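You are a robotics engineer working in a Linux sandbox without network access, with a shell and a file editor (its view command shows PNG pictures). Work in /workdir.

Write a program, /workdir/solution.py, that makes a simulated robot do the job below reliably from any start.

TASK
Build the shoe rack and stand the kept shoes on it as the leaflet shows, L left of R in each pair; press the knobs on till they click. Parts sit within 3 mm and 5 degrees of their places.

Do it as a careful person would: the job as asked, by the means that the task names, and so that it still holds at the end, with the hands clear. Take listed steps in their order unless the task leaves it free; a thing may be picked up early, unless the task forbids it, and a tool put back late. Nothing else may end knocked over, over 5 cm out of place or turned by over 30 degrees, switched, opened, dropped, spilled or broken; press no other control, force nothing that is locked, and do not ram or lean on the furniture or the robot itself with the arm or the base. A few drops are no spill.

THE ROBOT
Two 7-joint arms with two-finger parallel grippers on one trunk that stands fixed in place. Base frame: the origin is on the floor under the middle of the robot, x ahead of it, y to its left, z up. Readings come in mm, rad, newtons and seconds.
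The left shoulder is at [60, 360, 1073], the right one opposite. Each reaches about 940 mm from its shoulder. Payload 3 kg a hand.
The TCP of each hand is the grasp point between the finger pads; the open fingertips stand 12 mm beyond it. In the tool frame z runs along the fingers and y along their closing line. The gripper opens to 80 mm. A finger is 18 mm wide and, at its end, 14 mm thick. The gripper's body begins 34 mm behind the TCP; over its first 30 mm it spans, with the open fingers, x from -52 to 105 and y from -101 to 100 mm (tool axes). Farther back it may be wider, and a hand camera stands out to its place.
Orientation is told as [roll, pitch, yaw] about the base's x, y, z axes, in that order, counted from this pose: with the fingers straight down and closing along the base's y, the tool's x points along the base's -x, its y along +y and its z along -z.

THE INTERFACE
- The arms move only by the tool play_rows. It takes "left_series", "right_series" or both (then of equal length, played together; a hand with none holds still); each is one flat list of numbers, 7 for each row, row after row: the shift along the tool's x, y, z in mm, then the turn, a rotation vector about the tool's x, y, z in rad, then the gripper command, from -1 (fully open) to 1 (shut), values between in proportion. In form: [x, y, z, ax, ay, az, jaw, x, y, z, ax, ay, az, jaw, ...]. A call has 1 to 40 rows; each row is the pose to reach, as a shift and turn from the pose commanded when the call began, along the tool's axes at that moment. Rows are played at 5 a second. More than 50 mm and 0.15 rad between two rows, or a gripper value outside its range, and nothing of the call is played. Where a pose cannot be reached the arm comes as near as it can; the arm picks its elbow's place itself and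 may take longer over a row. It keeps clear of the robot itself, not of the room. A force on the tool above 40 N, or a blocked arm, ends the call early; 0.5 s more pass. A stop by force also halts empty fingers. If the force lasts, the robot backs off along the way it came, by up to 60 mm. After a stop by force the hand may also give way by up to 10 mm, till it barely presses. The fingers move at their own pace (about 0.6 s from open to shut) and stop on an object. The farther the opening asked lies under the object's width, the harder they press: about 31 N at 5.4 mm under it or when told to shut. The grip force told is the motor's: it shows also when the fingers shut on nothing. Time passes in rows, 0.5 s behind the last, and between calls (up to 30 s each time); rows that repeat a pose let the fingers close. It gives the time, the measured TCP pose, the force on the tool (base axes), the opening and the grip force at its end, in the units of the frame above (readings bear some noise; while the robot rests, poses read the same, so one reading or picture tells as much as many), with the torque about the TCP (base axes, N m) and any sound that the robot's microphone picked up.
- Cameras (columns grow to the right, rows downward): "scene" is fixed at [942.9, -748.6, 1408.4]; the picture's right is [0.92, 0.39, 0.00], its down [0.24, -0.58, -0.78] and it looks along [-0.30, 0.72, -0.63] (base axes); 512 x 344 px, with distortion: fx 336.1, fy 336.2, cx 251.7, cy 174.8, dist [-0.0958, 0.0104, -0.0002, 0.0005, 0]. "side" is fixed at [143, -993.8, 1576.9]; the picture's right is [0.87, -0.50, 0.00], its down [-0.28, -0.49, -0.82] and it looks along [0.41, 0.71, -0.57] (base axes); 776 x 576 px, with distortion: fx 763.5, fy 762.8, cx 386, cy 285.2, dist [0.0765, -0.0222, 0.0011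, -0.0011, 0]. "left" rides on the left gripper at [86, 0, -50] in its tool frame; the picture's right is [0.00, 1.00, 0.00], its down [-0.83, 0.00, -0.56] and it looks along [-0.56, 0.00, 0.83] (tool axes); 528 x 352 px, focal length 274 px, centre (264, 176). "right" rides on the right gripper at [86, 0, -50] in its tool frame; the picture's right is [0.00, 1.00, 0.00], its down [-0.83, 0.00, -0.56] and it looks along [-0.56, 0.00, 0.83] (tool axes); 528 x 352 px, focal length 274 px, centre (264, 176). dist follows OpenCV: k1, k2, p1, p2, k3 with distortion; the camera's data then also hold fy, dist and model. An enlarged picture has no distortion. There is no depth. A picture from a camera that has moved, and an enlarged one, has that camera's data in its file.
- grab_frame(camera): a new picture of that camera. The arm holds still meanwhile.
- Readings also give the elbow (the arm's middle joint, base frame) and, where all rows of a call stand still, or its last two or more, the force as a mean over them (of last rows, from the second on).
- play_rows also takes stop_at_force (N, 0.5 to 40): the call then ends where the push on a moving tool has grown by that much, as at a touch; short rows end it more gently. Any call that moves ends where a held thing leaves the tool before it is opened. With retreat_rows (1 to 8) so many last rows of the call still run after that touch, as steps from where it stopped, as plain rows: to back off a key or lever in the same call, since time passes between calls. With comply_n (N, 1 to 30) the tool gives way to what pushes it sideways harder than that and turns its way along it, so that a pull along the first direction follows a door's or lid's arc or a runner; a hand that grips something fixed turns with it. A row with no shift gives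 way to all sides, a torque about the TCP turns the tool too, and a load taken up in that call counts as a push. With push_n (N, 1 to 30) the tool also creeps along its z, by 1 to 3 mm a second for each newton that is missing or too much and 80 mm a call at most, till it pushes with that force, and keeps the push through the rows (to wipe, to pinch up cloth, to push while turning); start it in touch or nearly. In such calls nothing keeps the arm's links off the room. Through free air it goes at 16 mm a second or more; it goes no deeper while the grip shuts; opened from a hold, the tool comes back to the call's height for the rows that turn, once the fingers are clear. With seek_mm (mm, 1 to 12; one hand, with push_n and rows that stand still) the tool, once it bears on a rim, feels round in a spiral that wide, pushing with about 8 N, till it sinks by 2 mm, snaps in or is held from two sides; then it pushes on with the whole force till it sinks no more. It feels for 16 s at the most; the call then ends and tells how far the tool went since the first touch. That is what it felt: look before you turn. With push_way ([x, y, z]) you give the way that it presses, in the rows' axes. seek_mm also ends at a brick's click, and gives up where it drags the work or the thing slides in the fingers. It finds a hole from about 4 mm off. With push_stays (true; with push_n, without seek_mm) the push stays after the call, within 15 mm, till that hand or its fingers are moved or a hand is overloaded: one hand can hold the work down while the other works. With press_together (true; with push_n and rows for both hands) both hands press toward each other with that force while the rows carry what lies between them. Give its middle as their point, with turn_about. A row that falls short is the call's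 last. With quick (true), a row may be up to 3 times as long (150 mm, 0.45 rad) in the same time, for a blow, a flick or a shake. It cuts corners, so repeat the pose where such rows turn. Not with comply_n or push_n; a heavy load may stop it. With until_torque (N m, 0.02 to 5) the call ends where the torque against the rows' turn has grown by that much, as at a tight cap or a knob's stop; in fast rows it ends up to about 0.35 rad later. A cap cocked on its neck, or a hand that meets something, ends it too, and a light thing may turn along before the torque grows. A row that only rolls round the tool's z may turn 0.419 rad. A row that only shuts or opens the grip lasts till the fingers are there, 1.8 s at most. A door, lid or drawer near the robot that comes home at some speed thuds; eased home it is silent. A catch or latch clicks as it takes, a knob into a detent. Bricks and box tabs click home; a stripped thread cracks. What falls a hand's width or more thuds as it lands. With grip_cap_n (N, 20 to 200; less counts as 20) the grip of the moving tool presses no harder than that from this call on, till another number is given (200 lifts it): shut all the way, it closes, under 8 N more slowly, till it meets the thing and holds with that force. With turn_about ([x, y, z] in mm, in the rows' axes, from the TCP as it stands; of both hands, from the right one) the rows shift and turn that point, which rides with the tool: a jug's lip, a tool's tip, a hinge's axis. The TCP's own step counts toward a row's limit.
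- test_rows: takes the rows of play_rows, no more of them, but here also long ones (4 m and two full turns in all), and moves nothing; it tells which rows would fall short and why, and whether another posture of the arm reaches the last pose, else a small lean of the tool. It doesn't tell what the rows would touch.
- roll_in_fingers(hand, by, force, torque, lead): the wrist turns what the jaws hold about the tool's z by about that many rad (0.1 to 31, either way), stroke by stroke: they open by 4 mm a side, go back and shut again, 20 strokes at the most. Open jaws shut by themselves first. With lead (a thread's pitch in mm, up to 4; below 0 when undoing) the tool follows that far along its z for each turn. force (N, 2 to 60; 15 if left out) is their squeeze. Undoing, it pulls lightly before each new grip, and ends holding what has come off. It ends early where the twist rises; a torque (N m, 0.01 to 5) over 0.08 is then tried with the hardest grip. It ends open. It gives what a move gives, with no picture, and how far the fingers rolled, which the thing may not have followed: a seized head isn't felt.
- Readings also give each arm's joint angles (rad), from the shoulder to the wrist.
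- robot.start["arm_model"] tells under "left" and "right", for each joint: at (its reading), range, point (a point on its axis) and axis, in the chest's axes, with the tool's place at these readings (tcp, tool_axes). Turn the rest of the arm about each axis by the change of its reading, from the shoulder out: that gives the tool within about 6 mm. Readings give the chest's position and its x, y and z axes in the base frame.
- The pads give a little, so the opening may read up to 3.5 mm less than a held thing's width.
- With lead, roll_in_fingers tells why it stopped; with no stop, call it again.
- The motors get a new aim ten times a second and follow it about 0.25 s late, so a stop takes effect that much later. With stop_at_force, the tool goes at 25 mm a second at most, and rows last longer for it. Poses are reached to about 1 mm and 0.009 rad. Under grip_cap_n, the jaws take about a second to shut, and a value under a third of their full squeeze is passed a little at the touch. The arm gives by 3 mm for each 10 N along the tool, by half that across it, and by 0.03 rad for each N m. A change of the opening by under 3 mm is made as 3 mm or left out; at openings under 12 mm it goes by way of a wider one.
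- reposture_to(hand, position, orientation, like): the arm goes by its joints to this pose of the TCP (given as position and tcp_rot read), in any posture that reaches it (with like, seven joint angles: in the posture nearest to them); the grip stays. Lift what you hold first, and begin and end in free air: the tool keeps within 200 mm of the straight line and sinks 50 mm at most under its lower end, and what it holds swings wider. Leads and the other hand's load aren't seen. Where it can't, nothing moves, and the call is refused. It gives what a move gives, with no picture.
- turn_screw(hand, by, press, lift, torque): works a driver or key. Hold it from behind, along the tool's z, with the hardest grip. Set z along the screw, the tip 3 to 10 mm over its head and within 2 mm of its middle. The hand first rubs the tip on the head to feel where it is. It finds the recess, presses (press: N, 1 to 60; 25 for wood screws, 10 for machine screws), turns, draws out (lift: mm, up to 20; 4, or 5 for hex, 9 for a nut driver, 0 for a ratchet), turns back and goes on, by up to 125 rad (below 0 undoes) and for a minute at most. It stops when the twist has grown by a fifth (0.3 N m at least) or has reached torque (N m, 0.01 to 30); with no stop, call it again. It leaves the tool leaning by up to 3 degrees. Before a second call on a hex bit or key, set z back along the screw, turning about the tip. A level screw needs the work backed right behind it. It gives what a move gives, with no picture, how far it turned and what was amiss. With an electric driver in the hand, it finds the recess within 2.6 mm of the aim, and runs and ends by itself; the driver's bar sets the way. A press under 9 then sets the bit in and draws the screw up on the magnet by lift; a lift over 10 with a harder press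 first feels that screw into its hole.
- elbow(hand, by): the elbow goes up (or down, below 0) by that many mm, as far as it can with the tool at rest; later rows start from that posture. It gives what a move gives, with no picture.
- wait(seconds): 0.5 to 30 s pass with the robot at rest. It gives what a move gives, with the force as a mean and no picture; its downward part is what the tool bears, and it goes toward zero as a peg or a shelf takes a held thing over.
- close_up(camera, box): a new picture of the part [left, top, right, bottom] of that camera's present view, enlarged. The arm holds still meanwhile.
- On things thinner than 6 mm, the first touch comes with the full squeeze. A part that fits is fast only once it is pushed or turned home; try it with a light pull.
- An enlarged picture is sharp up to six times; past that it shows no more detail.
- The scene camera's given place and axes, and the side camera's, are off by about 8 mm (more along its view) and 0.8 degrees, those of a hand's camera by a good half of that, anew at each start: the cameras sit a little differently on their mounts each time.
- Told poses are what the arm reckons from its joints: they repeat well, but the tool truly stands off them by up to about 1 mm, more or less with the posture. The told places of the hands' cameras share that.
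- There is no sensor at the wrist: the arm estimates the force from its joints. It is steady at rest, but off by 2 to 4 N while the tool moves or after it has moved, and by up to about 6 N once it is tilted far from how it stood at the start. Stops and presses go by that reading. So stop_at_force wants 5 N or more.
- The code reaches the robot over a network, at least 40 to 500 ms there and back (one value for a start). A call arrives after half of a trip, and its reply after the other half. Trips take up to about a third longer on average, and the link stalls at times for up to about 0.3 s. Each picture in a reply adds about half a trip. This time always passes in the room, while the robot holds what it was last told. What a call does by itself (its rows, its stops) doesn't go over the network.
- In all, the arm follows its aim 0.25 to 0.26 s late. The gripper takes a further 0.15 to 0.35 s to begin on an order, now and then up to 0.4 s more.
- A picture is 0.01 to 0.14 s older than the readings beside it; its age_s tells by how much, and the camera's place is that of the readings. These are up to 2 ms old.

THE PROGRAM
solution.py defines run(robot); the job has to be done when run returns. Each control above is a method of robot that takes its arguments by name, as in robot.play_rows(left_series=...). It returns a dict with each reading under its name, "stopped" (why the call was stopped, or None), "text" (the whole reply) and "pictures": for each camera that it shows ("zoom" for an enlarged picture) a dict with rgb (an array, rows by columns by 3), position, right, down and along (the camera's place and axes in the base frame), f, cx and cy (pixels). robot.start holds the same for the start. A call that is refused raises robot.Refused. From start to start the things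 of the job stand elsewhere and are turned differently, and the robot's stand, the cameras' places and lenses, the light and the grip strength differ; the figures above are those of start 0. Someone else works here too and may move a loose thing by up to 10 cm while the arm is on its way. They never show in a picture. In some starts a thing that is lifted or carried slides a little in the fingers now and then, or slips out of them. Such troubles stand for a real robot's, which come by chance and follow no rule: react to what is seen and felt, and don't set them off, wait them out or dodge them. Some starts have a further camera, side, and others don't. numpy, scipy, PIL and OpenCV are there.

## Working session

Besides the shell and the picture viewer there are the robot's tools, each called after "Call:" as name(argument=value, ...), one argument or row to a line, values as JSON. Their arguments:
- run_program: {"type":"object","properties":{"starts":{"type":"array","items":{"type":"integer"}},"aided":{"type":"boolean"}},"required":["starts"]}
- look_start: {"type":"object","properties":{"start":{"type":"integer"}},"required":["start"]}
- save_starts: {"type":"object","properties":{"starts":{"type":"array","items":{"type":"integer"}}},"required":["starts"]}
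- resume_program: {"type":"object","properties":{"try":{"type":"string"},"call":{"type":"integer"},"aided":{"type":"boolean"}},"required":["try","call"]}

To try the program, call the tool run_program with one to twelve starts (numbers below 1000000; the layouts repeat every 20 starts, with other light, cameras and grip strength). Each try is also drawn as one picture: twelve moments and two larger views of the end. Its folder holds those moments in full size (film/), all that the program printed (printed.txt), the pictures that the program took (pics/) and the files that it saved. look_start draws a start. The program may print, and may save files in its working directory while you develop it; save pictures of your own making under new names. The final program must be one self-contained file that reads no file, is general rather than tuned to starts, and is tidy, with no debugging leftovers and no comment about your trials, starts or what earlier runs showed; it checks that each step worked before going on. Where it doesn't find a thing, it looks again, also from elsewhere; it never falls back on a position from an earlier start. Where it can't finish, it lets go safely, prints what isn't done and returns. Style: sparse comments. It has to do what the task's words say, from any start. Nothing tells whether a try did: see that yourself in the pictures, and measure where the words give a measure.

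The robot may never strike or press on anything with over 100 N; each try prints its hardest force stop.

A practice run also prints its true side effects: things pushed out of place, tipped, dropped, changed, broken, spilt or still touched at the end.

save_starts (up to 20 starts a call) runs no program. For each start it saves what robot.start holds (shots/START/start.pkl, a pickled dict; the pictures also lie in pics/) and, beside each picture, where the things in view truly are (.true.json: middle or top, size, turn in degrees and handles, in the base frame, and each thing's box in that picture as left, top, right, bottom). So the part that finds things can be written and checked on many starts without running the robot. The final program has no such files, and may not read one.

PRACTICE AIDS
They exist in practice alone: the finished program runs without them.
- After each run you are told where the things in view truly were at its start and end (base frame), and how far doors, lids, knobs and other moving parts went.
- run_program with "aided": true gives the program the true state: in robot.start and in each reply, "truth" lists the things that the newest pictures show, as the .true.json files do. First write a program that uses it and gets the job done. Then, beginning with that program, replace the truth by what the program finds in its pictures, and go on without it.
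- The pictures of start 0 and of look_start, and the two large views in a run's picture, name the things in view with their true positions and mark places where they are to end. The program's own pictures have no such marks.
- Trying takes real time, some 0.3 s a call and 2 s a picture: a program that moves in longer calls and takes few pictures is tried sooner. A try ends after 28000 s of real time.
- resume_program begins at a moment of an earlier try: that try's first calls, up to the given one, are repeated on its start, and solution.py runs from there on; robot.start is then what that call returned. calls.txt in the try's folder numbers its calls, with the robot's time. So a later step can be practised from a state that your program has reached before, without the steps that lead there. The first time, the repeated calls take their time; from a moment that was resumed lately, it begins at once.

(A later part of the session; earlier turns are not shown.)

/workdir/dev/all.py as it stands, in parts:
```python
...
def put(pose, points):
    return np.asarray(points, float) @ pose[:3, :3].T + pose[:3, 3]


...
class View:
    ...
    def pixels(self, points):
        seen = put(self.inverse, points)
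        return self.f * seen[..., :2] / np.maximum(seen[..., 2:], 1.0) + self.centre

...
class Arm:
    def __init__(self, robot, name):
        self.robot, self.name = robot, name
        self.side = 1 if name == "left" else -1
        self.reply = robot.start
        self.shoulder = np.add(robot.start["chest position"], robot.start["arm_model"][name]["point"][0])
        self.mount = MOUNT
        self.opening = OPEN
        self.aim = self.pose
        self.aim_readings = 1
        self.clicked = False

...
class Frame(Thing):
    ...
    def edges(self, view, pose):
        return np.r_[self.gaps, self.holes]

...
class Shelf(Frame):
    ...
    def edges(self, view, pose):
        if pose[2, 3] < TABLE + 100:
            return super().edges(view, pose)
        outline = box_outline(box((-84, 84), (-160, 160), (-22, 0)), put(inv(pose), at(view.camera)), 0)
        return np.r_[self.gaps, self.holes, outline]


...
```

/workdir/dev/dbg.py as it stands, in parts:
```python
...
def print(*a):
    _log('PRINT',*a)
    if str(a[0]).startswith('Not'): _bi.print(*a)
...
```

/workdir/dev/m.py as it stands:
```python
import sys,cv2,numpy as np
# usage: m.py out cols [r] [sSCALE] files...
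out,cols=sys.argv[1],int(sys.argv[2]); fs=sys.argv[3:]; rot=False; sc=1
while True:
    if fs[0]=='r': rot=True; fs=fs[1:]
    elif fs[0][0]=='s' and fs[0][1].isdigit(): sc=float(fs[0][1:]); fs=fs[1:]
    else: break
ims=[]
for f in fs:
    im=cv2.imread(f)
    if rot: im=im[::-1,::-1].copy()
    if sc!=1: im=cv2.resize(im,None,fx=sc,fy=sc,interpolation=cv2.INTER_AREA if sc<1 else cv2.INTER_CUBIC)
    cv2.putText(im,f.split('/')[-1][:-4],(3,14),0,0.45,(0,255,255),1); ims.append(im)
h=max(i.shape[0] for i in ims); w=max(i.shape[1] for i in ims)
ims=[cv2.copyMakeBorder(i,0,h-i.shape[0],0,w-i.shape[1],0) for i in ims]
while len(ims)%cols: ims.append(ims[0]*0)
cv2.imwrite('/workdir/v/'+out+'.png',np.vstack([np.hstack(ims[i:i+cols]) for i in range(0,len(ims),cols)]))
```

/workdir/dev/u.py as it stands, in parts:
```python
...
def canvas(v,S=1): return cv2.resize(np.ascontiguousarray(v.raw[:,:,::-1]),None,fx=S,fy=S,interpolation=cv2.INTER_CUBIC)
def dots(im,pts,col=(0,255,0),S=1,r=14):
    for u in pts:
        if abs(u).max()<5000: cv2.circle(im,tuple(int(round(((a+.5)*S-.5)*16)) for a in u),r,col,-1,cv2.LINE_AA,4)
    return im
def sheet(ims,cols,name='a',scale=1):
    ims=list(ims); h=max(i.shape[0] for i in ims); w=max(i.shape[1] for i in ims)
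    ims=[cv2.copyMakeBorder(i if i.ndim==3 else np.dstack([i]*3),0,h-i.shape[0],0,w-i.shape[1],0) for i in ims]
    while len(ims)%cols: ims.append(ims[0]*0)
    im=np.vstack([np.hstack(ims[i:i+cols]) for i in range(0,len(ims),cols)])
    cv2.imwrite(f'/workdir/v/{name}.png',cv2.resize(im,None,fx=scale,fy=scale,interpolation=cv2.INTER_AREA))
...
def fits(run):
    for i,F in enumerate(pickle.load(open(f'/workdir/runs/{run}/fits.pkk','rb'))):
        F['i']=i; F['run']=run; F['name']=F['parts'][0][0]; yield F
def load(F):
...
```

Call:
run_program(
  starts=[1,6,14,18,13],
  aided=true,
)

```text
start 1: the program ran to its end; ended at 846 s after 427 calls; force stops 0; side effects: none; picture: runs/019_start1/film.png
truly, at the start (base frame, mm): shoe rack base middle [656.0, 51.0, 757.0], turned -90.0 degrees; slatted rack shelf middle [629.0, 494.0, 751.0], turned 124.0 degrees; rack post middle [487.0, 262.0, 823.0], turned -89.0 degrees; rack post middle [562.0, 263.0, 823.0], turned -89.0 degrees; rack post middle [637.0, 265.0, 823.0], turned -89.0 degrees; rack post middle [712.0, 266.0, 823.0], turned -89.0 degrees; toddler boot middle [685.0, -346.0, 784.0], turned -86.0 degrees; toddler boot middle [523.0, -179.0, 784.0], turned -93.0 degrees; toddler strap shoe middle [523.0, -263.0, 767.0], turned -87.0 degrees; toddler strap shoe middle [685.0, -179.0, 767.0], turned -92.0 degrees; toddler trainer middle [523.0, -346.0, 774.0], turned -94.0 degrees; toddler trainer middle [685.0, -262.0, 774.0], turned -88.0 degrees; rack knob middle [499.0, 97.0, 756.0], turned 81.0 degrees; rack knob middle [491.0, 43.0, 756.0], turned 81.0 degrees; rack knob middle [483.0, -10.0, 756.0], turned 81.0 degrees; rack knob middle [475.0, -63.0, 756.0],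 turned 81.0 degrees
truly, at the end (base frame, mm): shoe rack base middle [656.0, 51.0, 757.0], turned -90.0 degrees; slatted rack shelf middle [656.0, 51.0, 890.0], turned 0.0 degrees; rack post middle [725.0, -95.0, 835.0], turned -89.0 degrees; rack post middle [724.0, 199.0, 835.0], turned -89.0 degrees; rack post middle [589.0, -96.0, 835.0], turned -89.0 degrees; rack post middle [588.0, 198.0, 835.0], turned -90.0 degrees; toddler boot middle [656.0, 82.0, 801.0], turned -89.0 degrees; toddler boot middle [656.0, 19.0, 801.0], turned -90.0 degrees; toddler strap shoe middle [655.0, 148.0, 911.0], turned -89.0 degrees; toddler strap shoe middle [656.0, 88.0, 911.0], turned -89.0 degrees; toddler trainer middle [656.0, 14.0, 918.0], turned -89.0 degrees; toddler trainer middle [658.0, -45.0, 918.0], turned -90.0 degrees; rack knob middle [724.0, 199.0, 914.0], turned 37.0 degrees; rack knob middle [588.0, 198.0, 914.0], turned 25.0 degrees; rack knob middle [589.0, -96.0, 914.0], turned 14.0 degrees; rack knob middle [725.0, -95.0, 914.0], turned 89.0 degrees

start 6: the program crashed; ended at 911 s after 426 calls; force stops 0; side effects: none; picture: runs/019_start6/film.png
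truly, at the start (base frame, mm): shoe rack base middle [586.0, 100.0, 757.0], turned -91.0 degrees; slatted rack shelf middle [521.0, 493.0, 751.0], turned -100.0 degrees; rack post middle [417.0, 333.0, 823.0], turned -94.0 degrees; rack post middle [492.0, 329.0, 823.0], turned -94.0 degrees; rack post middle [567.0, 324.0, 823.0], turned -94.0 degrees; rack post middle [642.0, 320.0, 823.0], turned -94.0 degrees; toddler boot middle [587.0, -299.0, 784.0], turned -88.0 degrees; toddler boot middle [430.0, -127.0, 784.0], turned -95.0 degrees; toddler strap shoe middle [427.0, -211.0, 767.0], turned -89.0 degrees; toddler strap shoe middle [592.0, -132.0, 767.0], turned -94.0 degrees; toddler trainer middle [425.0, -294.0, 774.0], turned -96.0 degrees; toddler trainer middle [589.0, -215.0, 774.0], turned -90.0 degrees; rack knob middle [430.0, 200.0, 756.0], turned 81.0 degrees; rack knob middle [422.0, 146.0, 756.0], turned 81.0 degrees; rack knob middle [414.0, 93.0, 756.0], turned 81.0 degrees; rack knob middle [405.0, 40.0, 756.0], turned 81.0 degrees
truly, at the end (base frame, mm): shoe rack base middle [586.0, 100.0, 757.0], turned -91.0 degrees; slatted rack shelf middle [586.0, 100.0, 890.0], turned 179.0 degrees; rack post middle [651.0, -48.0, 835.0], turned -91.0 degrees; rack post middle [656.0, 246.0, 835.0], turned -91.0 degrees; rack post middle [515.0, -46.0, 835.0], turned -92.0 degrees; rack post middle [521.0, 248.0, 835.0], turned -91.0 degrees; toddler boot middle [586.0, 131.0, 801.0], turned -90.0 degrees; toddler boot middle [585.0, 68.0, 801.0], turned -92.0 degrees; toddler strap shoe middle [587.0, 196.0, 911.0], turned -91.0 degrees; toddler strap shoe middle [585.0, 136.0, 911.0], turned -90.0 degrees; toddler trainer middle [585.0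, 62.0, 918.0], turned -91.0 degrees; toddler trainer middle [584.0, 2.0, 918.0], turned -92.0 degrees; rack knob middle [656.0, 246.0, 914.0], turned -2.0 degrees; rack knob middle [521.0, 248.0, 914.0], turned 35.0 degrees; rack knob middle [515.0, -46.0, 914.0], turned 20.0 degrees; rack knob middle [651.0, -48.0, 914.0], turned 105.0 degrees
Traceback (most recent call last):
  File "solution.py", line 1358, in run
    try: _run(_Spy(robot))
         ~~~~^^^^^^^^^^^^^
  File "solution.py", line 1306, in run
    Job(robot).run()
    ~~~~~~~~~~~~~~^^
  File "solution.py", line 1297, in run
    self.persist(self.advance)
    ~~~~~~~~~~~~^^^^^^^^^^^^^^
  File "solution.py", line 1286, in persist
    return action()
  File "solution.py", line 1274, in advance
    self.fetch(self.todo[0])
               ~~~~~~~~~^^^
IndexError: list index out of range

start 14: the program ran to its end; ended at 406 s after 210 calls; force stops 0; side effects: none; picture: runs/019_start14/film.png
truly, at the start (base frame, mm): shoe rack base middle [604.0, 9.0, 757.0], turned -92.0 degrees; slatted rack shelf middle [554.0, 446.0, 751.0], turned 3.0 degrees; rack post middle [464.0, 237.0, 823.0], turned -93.0 degrees; rack post middle [539.0, 234.0, 823.0], turned -93.0 degrees; rack post middle [614.0, 230.0, 823.0], turned -93.0 degrees; rack post middle [689.0, 227.0, 823.0], turned -93.0 degrees; toddler boot middle [636.0, -401.0, 784.0], turned -84.0 degrees; toddler boot middle [468.0, -240.0, 784.0], turned -91.0 degrees; toddler strap shoe middle [471.0, -324.0, 767.0], turned -85.0 degrees; toddler strap shoe middle [630.0, -234.0, 767.0], turned -90.0 degrees; toddler trainer middle [474.0, -407.0, 774.0], turned -92.0 degrees; toddler trainer middle [633.0, -317.0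, 774.0], turned -86.0 degrees; rack knob middle [444.0, 60.0, 756.0], turned 82.0 degrees; rack knob middle [436.0, 7.0, 756.0], turned 82.0 degrees; rack knob middle [429.0, -47.0, 756.0], turned 82.0 degrees; rack knob middle [422.0, -100.0, 756.0], turned 82.0 degrees
truly, at the end (base frame, mm): shoe rack base middle [604.0, 9.0, 757.0], turned -92.0 degrees; slatted rack shelf middle [603.0, 9.0, 890.0], turned -2.0 degrees; rack post middle [666.0, -141.0, 835.0], turned -92.0 degrees; rack post middle [678.0, 153.0, 835.0], turned -92.0 degrees; rack post middle [530.0, -135.0, 835.0], turned -92.0 degrees; rack post middle [542.0, 159.0, 835.0], turned -92.0 degrees; toddler boot middle [604.0, 40.0, 801.0], turned -91.0 degrees; toddler boot middle [600.0, -22.0, 801.0], turned -92.0 degrees; toddler strap shoe middle [471.0, -324.0, 767.0], turned -85.0 degrees; toddler strap shoe middle [630.0, -234.0, 767.0], turned -90.0 degrees; toddler trainer middle [474.0, -407.0, 774.0], turned -92.0 degrees; toddler trainer middle [633.0, -317.0, 774.0], turned -86.0 degrees; rack knob middle [444.0, 60.0, 756.0], turned 82.0 degrees; rack knob middle [436.0, 7.0, 756.0], turned 82.0 degrees; rack knob middle [429.0, -47.0, 756.0], turned 82.0 degrees; rack knob middle [422.0, -100.0, 756.0], turned 82.0 degrees
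Not done: knob, knob, knob, knob, strap shoe L, strap shoe R, trainer L, trainer R

start 18: the program ran to its end; ended at 828 s after 405 calls; force stops 0; side effects: none; picture: runs/019_start18/film.png
truly, at the start (base frame, mm): shoe rack base middle [556.0, 103.0, 757.0], turned -89.0 degrees; slatted rack shelf middle [575.0, 485.0, 751.0], turned -86.0 degrees; rack post middle [415.0, 328.0, 823.0], turned -90.0 degrees; rack post middle [490.0, 328.0, 823.0], turned -90.0 degrees; rack post middle [565.0, 328.0, 823.0], turned -90.0 degrees; rack post middle [640.0, 328.0, 823.0], turned -90.0 degrees; toddler boot middle [577.0, -294.0, 784.0], turned -87.0 degrees; toddler boot middle [417.0, -125.0, 784.0], turned -94.0 degrees; toddler strap shoe middle [416.0, -209.0, 767.0], turned -88.0 degrees; toddler strap shoe middle [579.0, -127.0, 767.0], turned -93.0 degrees; toddler trainer middle [415.0, -292.0, 774.0], turned -95.0 degrees; toddler trainer middle [578.0, -210.0, 774.0], turned -89.0 degrees; rack knob middle [408.0, 194.0, 756.0], turned 86.0 degrees; rack knob middle [405.0, 140.0, 756.0], turned 86.0 degrees; rack knob middle [401.0, 86.0, 756.0], turned 86.0 degrees; rack knob middle [398.0, 33.0, 756.0], turned 86.0 degrees
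truly, at the end (base frame, mm): shoe rack base middle [556.0, 102.0, 757.0], turned -89.0 degrees; slatted rack shelf middle [555.0, 102.0, 890.0], turned -179.0 degrees; rack post middle [626.0, -44.0, 835.0], turned -89.0 degrees; rack post middle [622.0, 250.0, 835.0], turned -89.0 degrees; rack post middle [490.0, -46.0, 835.0], turned -90.0 degrees; rack post middle [486.0, 248.0, 835.0], turned -90.0 degrees; toddler boot middle [556.0, 134.0, 801.0], turned -89.0 degrees; toddler boot middle [555.0, 72.0, 801.0], turned -90.0 degrees; toddler strap shoe middle [553.0, 198.0, 911.0], turned -90.0 degrees; toddler strap shoe middle [554.0, 137.0, 911.0], turned -91.0 degrees; toddler trainer middle [482.0, -287.0, 774.0], turned -97.0 degrees; toddler trainer middle [578.0, -210.0, 774.0], turned -89.0 degrees; rack knob middle [622.0, 250.0, 914.0], turned 29.0 degrees; rack knob middle [486.0, 248.0, 914.0], turned 25.0 degrees; rack knob middle [490.0, -46.0, 914.0], turned -2.0 degrees; rack knob middle [626.0, -43.0, 914.0], turned 120.0 degrees
Not done: trainer L, trainer R

start 13: the program ran to its end; ended at 846 s after 408 calls; force stops 0; side effects: none; picture: runs/019_start13/film.png
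truly, at the start (base frame, mm): shoe rack base middle [703.0, 109.0, 757.0], turned -94.0 degrees; slatted rack shelf middle [699.0, 513.0, 751.0], turned -86.0 degrees; rack post middle [559.0, 325.0, 823.0], turned -92.0 degrees; rack post middle [634.0, 323.0, 823.0], turned -92.0 degrees; rack post middle [709.0, 320.0, 823.0], turned -92.0 degrees; rack post middle [784.0, 318.0, 823.0], turned -92.0 degrees; toddler boot middle [727.0, -303.0, 784.0], turned -85.0 degrees; toddler boot middle [563.0, -139.0, 784.0], turned -92.0 degrees; toddler strap shoe middle [564.0, -223.0, 767.0], turned -86.0 degrees; toddler strap shoe middle [725.0, -136.0, 767.0], turned -91.0 degrees; toddler trainer middle [565.0, -306.0, 774.0], turned -93.0 degrees; toddler trainer middle [726.0, -219.0, 774.0], turned -87.0 degrees; rack knob middle [523.0, 181.0, 756.0], turned 87.0 degrees; rack knob middle [520.0, 127.0, 756.0], turned 87.0 degrees; rack knob middle [518.0, 73.0, 756.0], turned 87.0 degrees; rack knob middle [515.0, 19.0, 756.0], turned 87.0 degrees
truly, at the end (base frame, mm): shoe rack base middle [703.0, 109.0, 757.0], turned -94.0 degrees; slatted rack shelf middle [704.0, 109.0, 890.0], turned 175.0 degrees; rack post middle [760.0, -43.0, 835.0], turned -94.0 degrees; rack post middle [783.0, 250.0, 835.0], turned -94.0 degrees; rack post middle [625.0, -32.0, 835.0], turned -94.0 degrees; rack post middle [647.0, 261.0, 835.0], turned -94.0 degrees; toddler boot middle [705.0, 140.0, 801.0], turned -93.0 degrees; toddler boot middle [701.0, 77.0, 801.0], turned -95.0 degrees; toddler strap shoe middle [710.0, 206.0, 911.0], turned -94.0 degrees; toddler strap shoe middle [705.0, 146.0, 911.0], turned -94.0 degrees; toddler trainer middle [701.0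, 73.0, 918.0], turned -94.0 degrees; toddler trainer middle [696.0, 12.0, 918.0], turned -95.0 degrees; rack knob middle [783.0, 250.0, 914.0], turned 82.0 degrees; rack knob middle [647.0, 261.0, 914.0], turned 79.0 degrees; rack knob middle [625.0, -32.0, 914.0], turned 21.0 degrees; rack knob middle [760.0, -43.0, 914.0], turned 112.0 degrees
```

```bash
cd /workdir; for s in 1 6 13 14 18; do echo "== $s"; dev/lg 019_start$s 0 600 "PRINT" | cut -c1-130; done
```

```text
== 1
 89 PRINT the post did not go into its socket
 96 PRINT the post did not go into its socket
 255 PRINT the knob is not where it was
 281 PRINT the right arm fell short
 283 PRINT the right arm fell short
 285 PRINT the right arm fell short
 287 PRINT the right arm fell short
 289 PRINT the right arm fell short
 289 PRINT the right arm fell short
 346 PRINT off strap shoe R 0.89 2.2 3.0
== 6
 95 PRINT off boot R 0.64 2.6 0.7
 131 PRINT off post 0.67 0.3 0.3
 245 PRINT the knob did not go over its dowel
 272 PRINT the knob did not go over its dowel
 278 PRINT the knob did not go over its dowel
 305 PRINT the rack's corner is not where it was
 310 PRINT the knob did not go over its dowel
 358 PRINT off strap shoe R 0.88 2.8 3.1
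 395 PRINT the right arm fell short
 397 PRINT the right arm fell short
 399 PRINT the right arm fell short
 401 PRINT the right arm fell short
 403 PRINT the right arm fell short
 403 PRINT the right arm fell short
 418 PRINT the right arm fell short
 420 PRINT the right arm fell short
 422 PRINT the right arm fell short
 424 PRINT the right arm fell short
 426 PRINT the right arm fell short
 426 PRINT the right arm fell short
== 13
 255 PRINT the knob did not go over its dowel
 325 PRINT off strap shoe R 0.83 3.9 5.9
 377 PRINT the trainer R is not where it was
== 14
 206 PRINT stopped in row 9 (left hand): the arm was blocked (forearm on something outside); the commanded pose is now the measure
 207 PRINT stopped in row 4 (left hand): the arm was blocked; the commanded pose is now the measured one
 208 PRINT stopped in row 4 (left hand): the arm was blocked; the commanded pose is now the measured one
 209 PRINT stopped in row 2 (left hand): the arm was blocked; the commanded pose is now the measured one
 210 PRINT stopped in row 5 (left hand): the arm was blocked; the commanded pose is now the measured one
 210 PRINT Not done: knob, knob, knob, knob, strap shoe L, strap shoe R, trainer L, trainer R
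== 18
 60 PRINT off boot L 0.84 2.8 0.8
 325 PRINT off strap shoe L 0.74 2.1 0.1
 367 PRINT the trainer L is not where it was
 374 PRINT the trainer L is not where it was
 381 PRINT the trainer L is not where it was
 392 PRINT the trainer L is not where it was
 404 PRINT the trainer L is not where it was
 405 PRINT Not done: trainer L, trainer R
```

View /workdir/runs/019_start1/film.png

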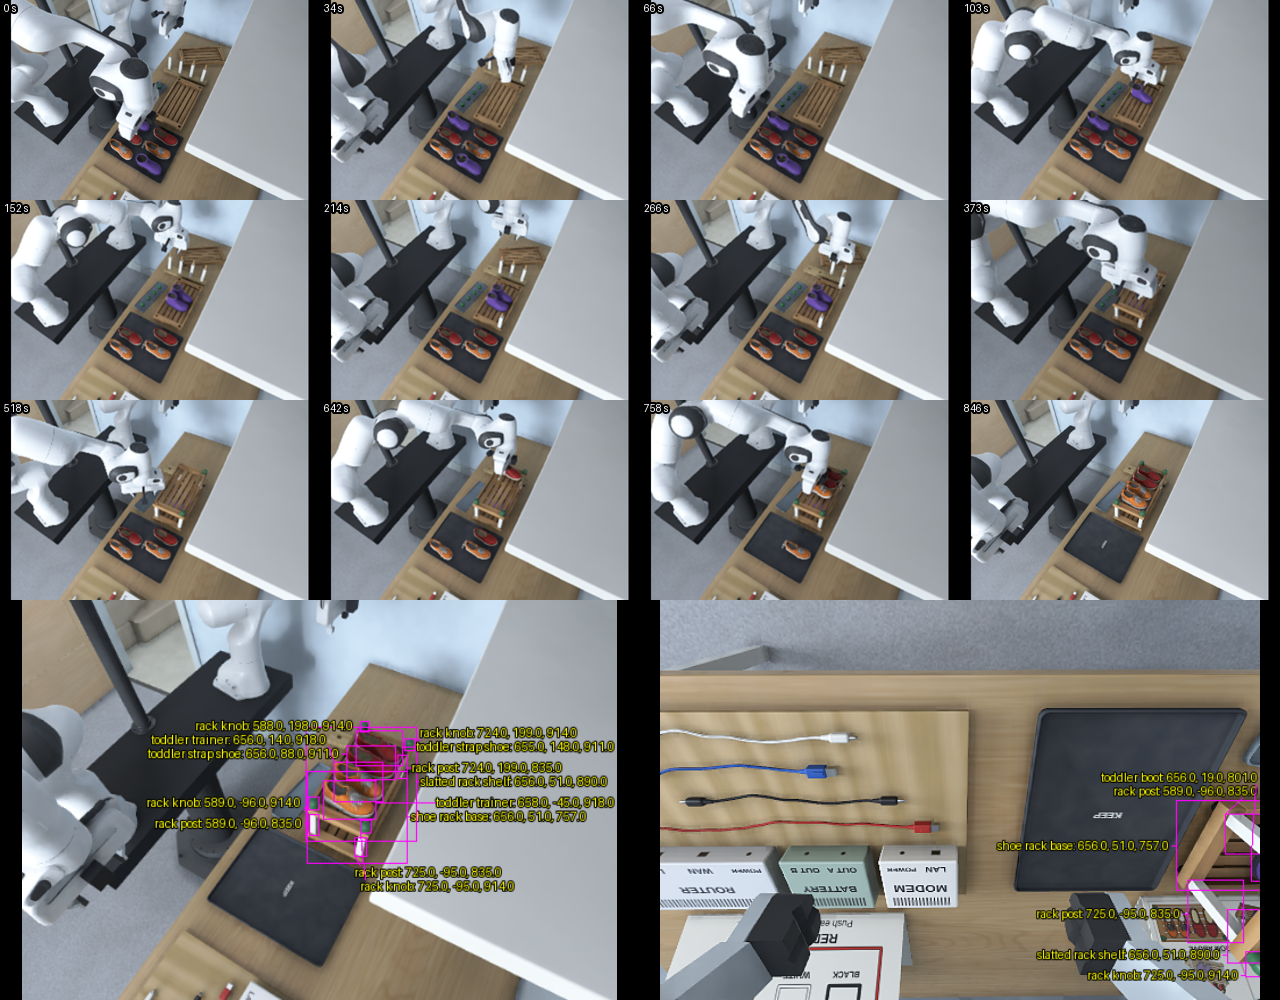

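```bash
cd /workdir && dev/lg 019_start1 76 104; echo; dev/lg 019_start1 272 283; echo; dev/lg 019_start14 196 207 | sed 's/stopped in.*t[0-9]* el/ el/'; grep -h "blocked" runs/019_start14/log.txt | head -1 | cut -c1-260; awk '$3=="left"{print $1,$4,$5,$6,$(NF-2),$(NF-1),$NF}' runs/019_start14/log.txt | awk 'NR%3==0'
```

```text
 77 fit42 take post [33] s0.94 [-1. -0. 0.1] [0.1 -0. -0.9] err [-1.1 -1.6] z -0.0 yaw 0.8 tilt 0.1/0
 79 fit43 take post [33, 34] s0.94 [0.2 0. 0.1] [0.1 0. -0.3] err [-0.9 -1.6] z 0.1 yaw 0.5 tilt 0.1/0
 82 take-feel right [485.8, 259.7, 869.1] [0. 0. 92.] F [-1.8, -1.5, 1.3] w 33.8 0.0 t159 el [229 -117 1211]
 83 take-jaws right [485.8, 259.7, 869.0] [0. 0. 92.] F [-1.8, -1.5, 1.3] w 17.2 37.5 t161 el [229 -117 1211]
 86 fit44 line_up-rack [35] s1.00 [-0.5 -1.2 -0.] [0. -0. -0.] err [-1.2 -1.1] z -0.3 yaw 0.7 tilt 0.0/0
 87 fit45 fit_post post [35, 36] s0.93 [0. 0.6 3.2] [0. -0.2 0.] err [-0.5 -0.3] z -0.7 yaw -0.3 tilt 0.3/0
 89 lower-feel right [725.6, -96.6, 897.3] [0. 0. 91.] F [-0.2, -2.3, -0.3] w 17.2 37.0 TOUCH t174 el [304 -248 1259]
 89 PRINT the post did not go into its socket
 90 recover-jaws right [725.5, -96.4, 897.0] [0. 0. 91.] F [0.3, -1.7, -0.7] w 17.2 36.5 t175 el [304 -248 1259]
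 93 fit46 line_up-rack [37] s1.00 [0.1 -0. 0.] [-0. -0. -0.] err [-1.2 -1.1] z -0.2 yaw 0.7 tilt 0.0/0
 94 fit47 fit_post post [37, 38] s0.84 [-0. -0.1 0.1] [-0.1 2.8 -0.2] err [-1.2 -2.3] z -0.8 yaw -0.1 tilt 2.9/1
 96 lower-feel right [725.5, -96.9, 899.0] [0. -2. 91.] F [-1.1, -0.7, 3.8] w 17.2 37.1 TOUCH t183 el [304 -255 1263]
 96 PRINT the post did not go into its socket
 97 recover-jaws right [725.5, -96.9, 899.0] [0. -3. 91.] F [-1.3, -0.6, 3.7] w 17.2 37.1 t184 el [304 -255 1263]
 100 fit48 line_up-rack [39] s1.00 [0. 0. 0.] [-0. -0. -0.] err [-1.1 -1.1] z -0.2 yaw 0.7 tilt 0.0/0
 101 fit49 fit_post post [39, 40] s0.93 [0. 0. 0.] [-0.2 -2.7 -0.] err [-0.7 -0.7] z -1.3 yaw -0.1 tilt 2.6/2
 103 lower-feel right [725.5, -97.1, 883.1] [-0. -0. 91.] F [-3.4, -2.8, 5.2] w 17.2 37.0 t192 el [308 -251 1255]

 272 fit108 line_up-rack [96] s0.94 [-2.8 0.2 0.] [0. -0. 0.1] err [-2. -0.1] z -0.2 yaw 0.8 tilt 0.0/0
 274 lower-feel right [589.0, -97.6, 922.7] [-0. 0. 60.] F [-2.6, -2.1, 2.4] w 23.4 36.5 TOUCH t542 el [293 -429 1291]
 275 fit_knob-press right [589.0, -96.0, 920.7] [-1. -0. 60.] F [-2.6, -4.5, 25.1] w 23.4 36.9 snap t544 el [294 -430 1290]
 281 PRINT the right arm fell short
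 283 PRINT the right arm fell short

 197 fit97 rack [79] s0.67 [1. 1.3 0.] [-0.1 0.1 -0.2] err [-0.8 0.8] z -0.2 yaw -0.4 tilt 0.1/0
 198 fit98 watch_rack-spot_rack shelf [80] s0.65 [1.7 4.2 -0.1] [0. 0. 0.1] err [0.4 0.9] z -0.3 yaw -0.4 tilt 0.0/0
 198 fit99 rack [80] s0.66 [1.6 4.2 -0.1] [-0. 0.1 0.1] err [-0.7 0.9] z -0.4 yaw -0.4 tilt 0.1/0
 199 fit100 watch_rack-spot_rack shelf [81] s0.33 [1.3 3.8 -0.4] [-0. -0. 0.] err [6.1 135.5] z -0.6 yaw -0.5 tilt 0.0/0
 200 fit101 watch_rack-spot_rack shelf [82] s0.33 [2. 0.7 -0.2] [-0. 0. 0.3] err [-5.4 -140.6] z -0.5 yaw -0.2 tilt 0.0/0
 202 fit102 rack [83] s0.73 [1.5 1.3 -0.] [0.1 -0.1 -0.2] err [-0.3 0.8] z -0.3 yaw -0.4 tilt 0.2/0
 203 fit103 inspect shelf [84] s0.76 [-0.1 -0.1 -0.] [0. -0.1 0.] err [0.5 0.4] z -0.3 yaw -0.4 tilt 0.3/0
 206 travel-go left [400.5, 250.0, 1078.5] [0. 4. -0.] F [0.4, -2.1, 0.5] w 80.0 0.1 stopped in row 9 (left hand): the arm was blocked (forearm on something outside); the
 206 PRINT stopped in row 9 (left hand): the arm was blocked (forearm on something outside); the commanded pose is now the measured one
 207 travel-go left [399.9, 273.1, 1078.0] [1. 3. -1.] F [1.4, -2.4, 0.3] w 80.0 0.2 stopped in row 4 (left hand): the arm was blocked; the commanded pose is now the meas
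 207 PRINT stopped in row 4 (left hand): the arm was blocked; the commanded pose is now the measured one
 206 travel-go left [400.5, 250.0, 1078.5] [ 0.  4. -0.] F [0.4, -2.1, 0.5] w 80.0 0.1 stopped in row 9 (left hand): the arm was blocked (forearm on something outside); the comm  t398 el [  50  559 1331]
109 [677.9, 154.1, 880.8] 270 253 1298]
128 [529.8, -134.1, 881.1] 215 160 1278]
148 [541.5, 159.8, 881.2] 189 277 1361]
187 [523.4, -5.8, 926.7] 146 191 1337]
207 [399.9, 273.1, 1078.0] 27 555 1332]
210 [399.6, 340.2, 1080.8] -26 547 1325]
```

```bash
cd /workdir && sed -n 279,283p runs/019_start1/calls.txt | cut -c1-300; ls runs/019_start1 | grep -v "^v[0-9]"; ls runs/019_start1/v09[6-9]*png; cd dev; python - <<'EOF'
from u import *
import pickle
S=pickle.load(open('../shots/1/start.pkl','rb')); print(np.array(S['arm_model']['right']['range']).T, S['chest position'])
ims=[]
for F in fits('019_start1'):
    if F['i'] in(45,47,49):
        parts,views=load(F); (t,o),=parts.items()
        for v in views:
            im=canvas(v); dots(im,v.pixels(put(F['pose']@o,t.edges(v,F['pose']@o)[:,:3]))); ims.append(im)
sheet(ims[0::2]+ims[1::2],3)
EOF
```

```text
279 551.2 s play_rows
280 555.1 s play_rows
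281 555.9 s play_rows
282 556.7 s play_rows
283 557.5 s play_rows
calls.txt
film
film.png
fits.pkk
log.txt
pics
printed.txt
solution.py
runs/019_start1/v096_fit_knob-line_up.png
runs/019_start1/v097_take.png
runs/019_start1/v098_take.png
runs/019_start1/v099_fit_knob-line_up.png
[[-2.86 -1.73 -2.86  0.1  -2.86 -0.58 -3.65]
 [ 2.86  1.73  2.86  3.04  2.86  3.12  2.08]] [-0.1, -0.0, 1072.9]
```

View /workdir/v/a.png

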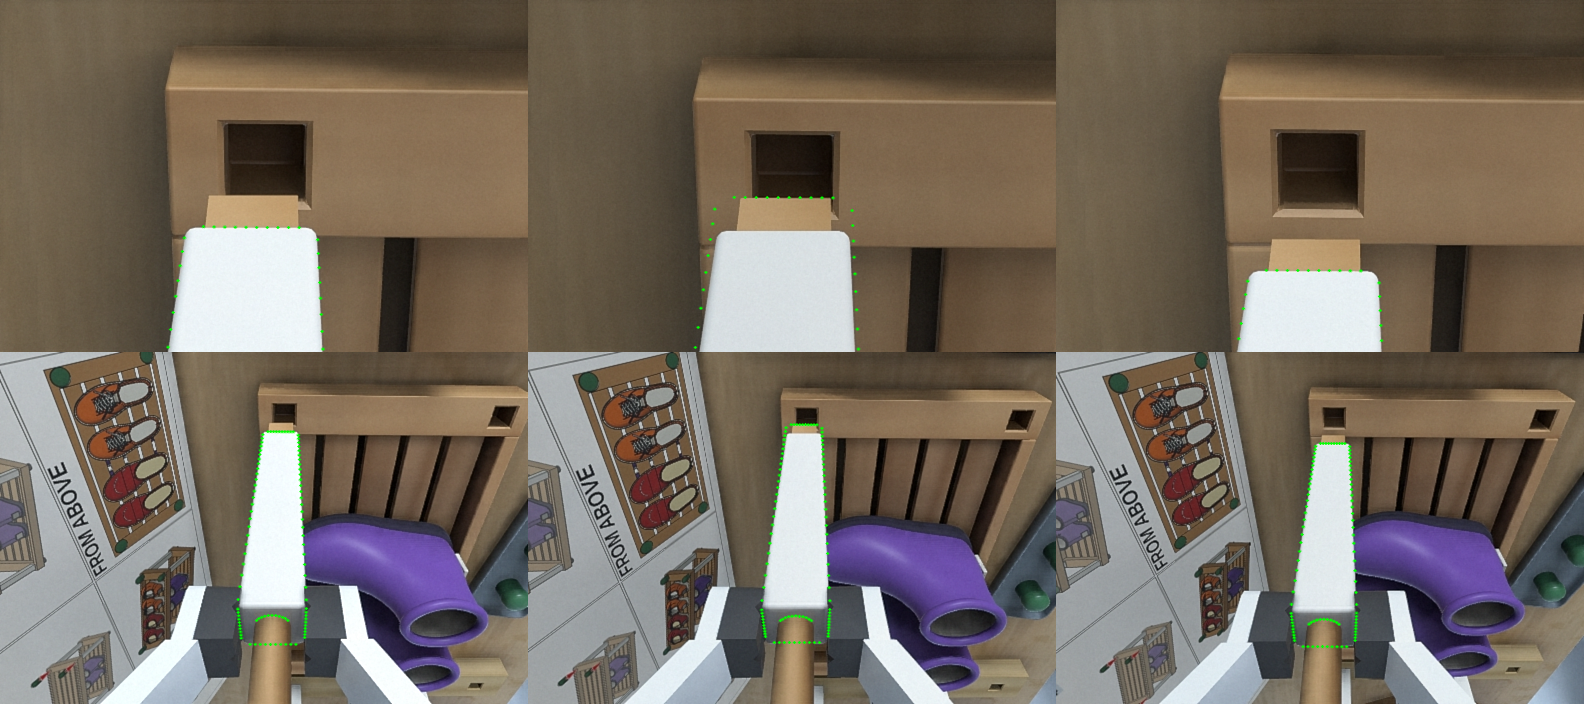

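```bash
cd /workdir && dev/lg 019_start6 234 316 "line_up|lower|press|take-jaws|take knob .[0-9]*," | sed 's/ el .*//; s/\[-*0\. -*0\. -*0\.\]//'; python dev/m.py a 4 s0.75 $(ls runs/019_start6/v*fit_knob-line_up.png | head -8) $(ls runs/019_start13/v*fit_knob-line_up.png | head -4)
```

```text
 236 fit104 take knob [87, 88] s0.87 [1.1 -0.5 -0.9] [0. -0. -21.1] err [0.1 -0.4] z -0.8 yaw 0.0 tilt 0.0/0
 240 take-jaws left [429.8, 199.6, 762.8] [-0. 0. 22.] F [0.9, -1.5, -1.1] w 23.0 31.4 t518
 243 fit105 line_up-rack [89] s0.92 [1.6 -0.8 0.]  err [0.7 -1.2] z -0.2 yaw 0.3 tilt 0.0/0
 245 lower-feel left [657.2, 244.4, 928.1] [-0. 0. -61.] F [-0.4, -0.8, 0.0] w 23.0 30.6 TOUCH t531
 249 fit106 line_up-rack [90] s0.94 [-0.1 0. 0.]  err [0.6 -1.2] z -0.2 yaw 0.3 tilt 0.0/0
 251 lower-feel left [656.6, 245.6, 921.5] [0. -0. -60.] F [0.2, -0.4, 6.8] w 23.0 30.7 t541
 252 fit_knob-press left [657.8, 244.5, 918.9] [0. -0. -60.] F [-1.6, 2.4, 24.3] w 23.0 30.8 snap t544
 263 fit110 take knob [93, 94] s0.98 [0.4 -0.2 -0.2] [0. -0. -3.3] err [-0.8 -0.5] z -0.0 yaw -0.0 tilt 0.0/0
 267 take-jaws left [413.0, 92.5, 763.4] [0. -0. -30.] F [0.9, -1.5, 0.1] w 23.0 31.1 t574
 270 fit111 line_up-rack [95] s0.95 [-1.4 0.8 0.]  err [-2.3 -1.] z -0.2 yaw 0.4 tilt 0.0/0
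 272 lower-feel left [514.0, -47.2, 929.3] [0. -0. -91.] F [-0.3, 0.8, -0.6] w 23.0 31.5 TOUCH t585
 276 fit112 line_up-rack [96] s0.93 [0.3 -0.2 0.]  err [-2. -1.2] z -0.2 yaw 0.4 tilt 0.0/0
 278 lower-feel left [514.6, -47.7, 927.6] [0. -0. -90.] F [1.1, -1.2, -0.8] w 23.0 31.5 TOUCH t596
 282 fit113 line_up-rack [97] s0.95 [0.4 0.5 0.]  err [-1.6 -0.8] z -0.2 yaw 0.3 tilt 0.0/0
 284 lower-feel left [514.6, -46.9, 923.0] [1. -0. -91.] F [0.6, 1.3, 1.1] w 23.0 31.0 TOUCH t606
 285 fit_knob-press left [515.3, -48.1, 915.6] [1. -1. -91.] F [0.0, 1.4, 22.5] w 23.4 30.9 snap t609
 296 fit117 take knob [100, 101] s0.96 [0.8 -0.3 -0.5] [0. -0. -1.] err [-0.2 0.] z -0.3 yaw 0.0 tilt 0.0/0
 300 take-jaws left [422.4, 146.0, 763.2] [0. 0. -14.] F [-0.3, 0.0, 0.4] w 23.0 30.4 t640
 303 fit118 line_up-rack [102] s0.69 [1.1 2. 0.]  err [0.1 -0.5] z -0.2 yaw 0.4 tilt 0.0/0
 308 fit120 line_up-rack [104] s0.73 [1.3 2.2 0.]  err [0.1 -0.2] z -0.2 yaw 0.4 tilt 0.0/0
 310 lower-feel left [519.8, 246.8, 927.5] [0. -0. -60.] F [0.6, 0.0, -0.2] w 23.0 30.6 TOUCH t665
 314 fit121 line_up-rack [105] s0.87 [0.8 0.4 0.]  err [0.9 0.2] z -0.2 yaw 0.4 tilt 0.0/0
 316 lower-feel left [520.9, 247.2, 921.0] [0. -0. -61.] F [1.0, 0.1, 4.7] w 23.0 31.5 t675
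```

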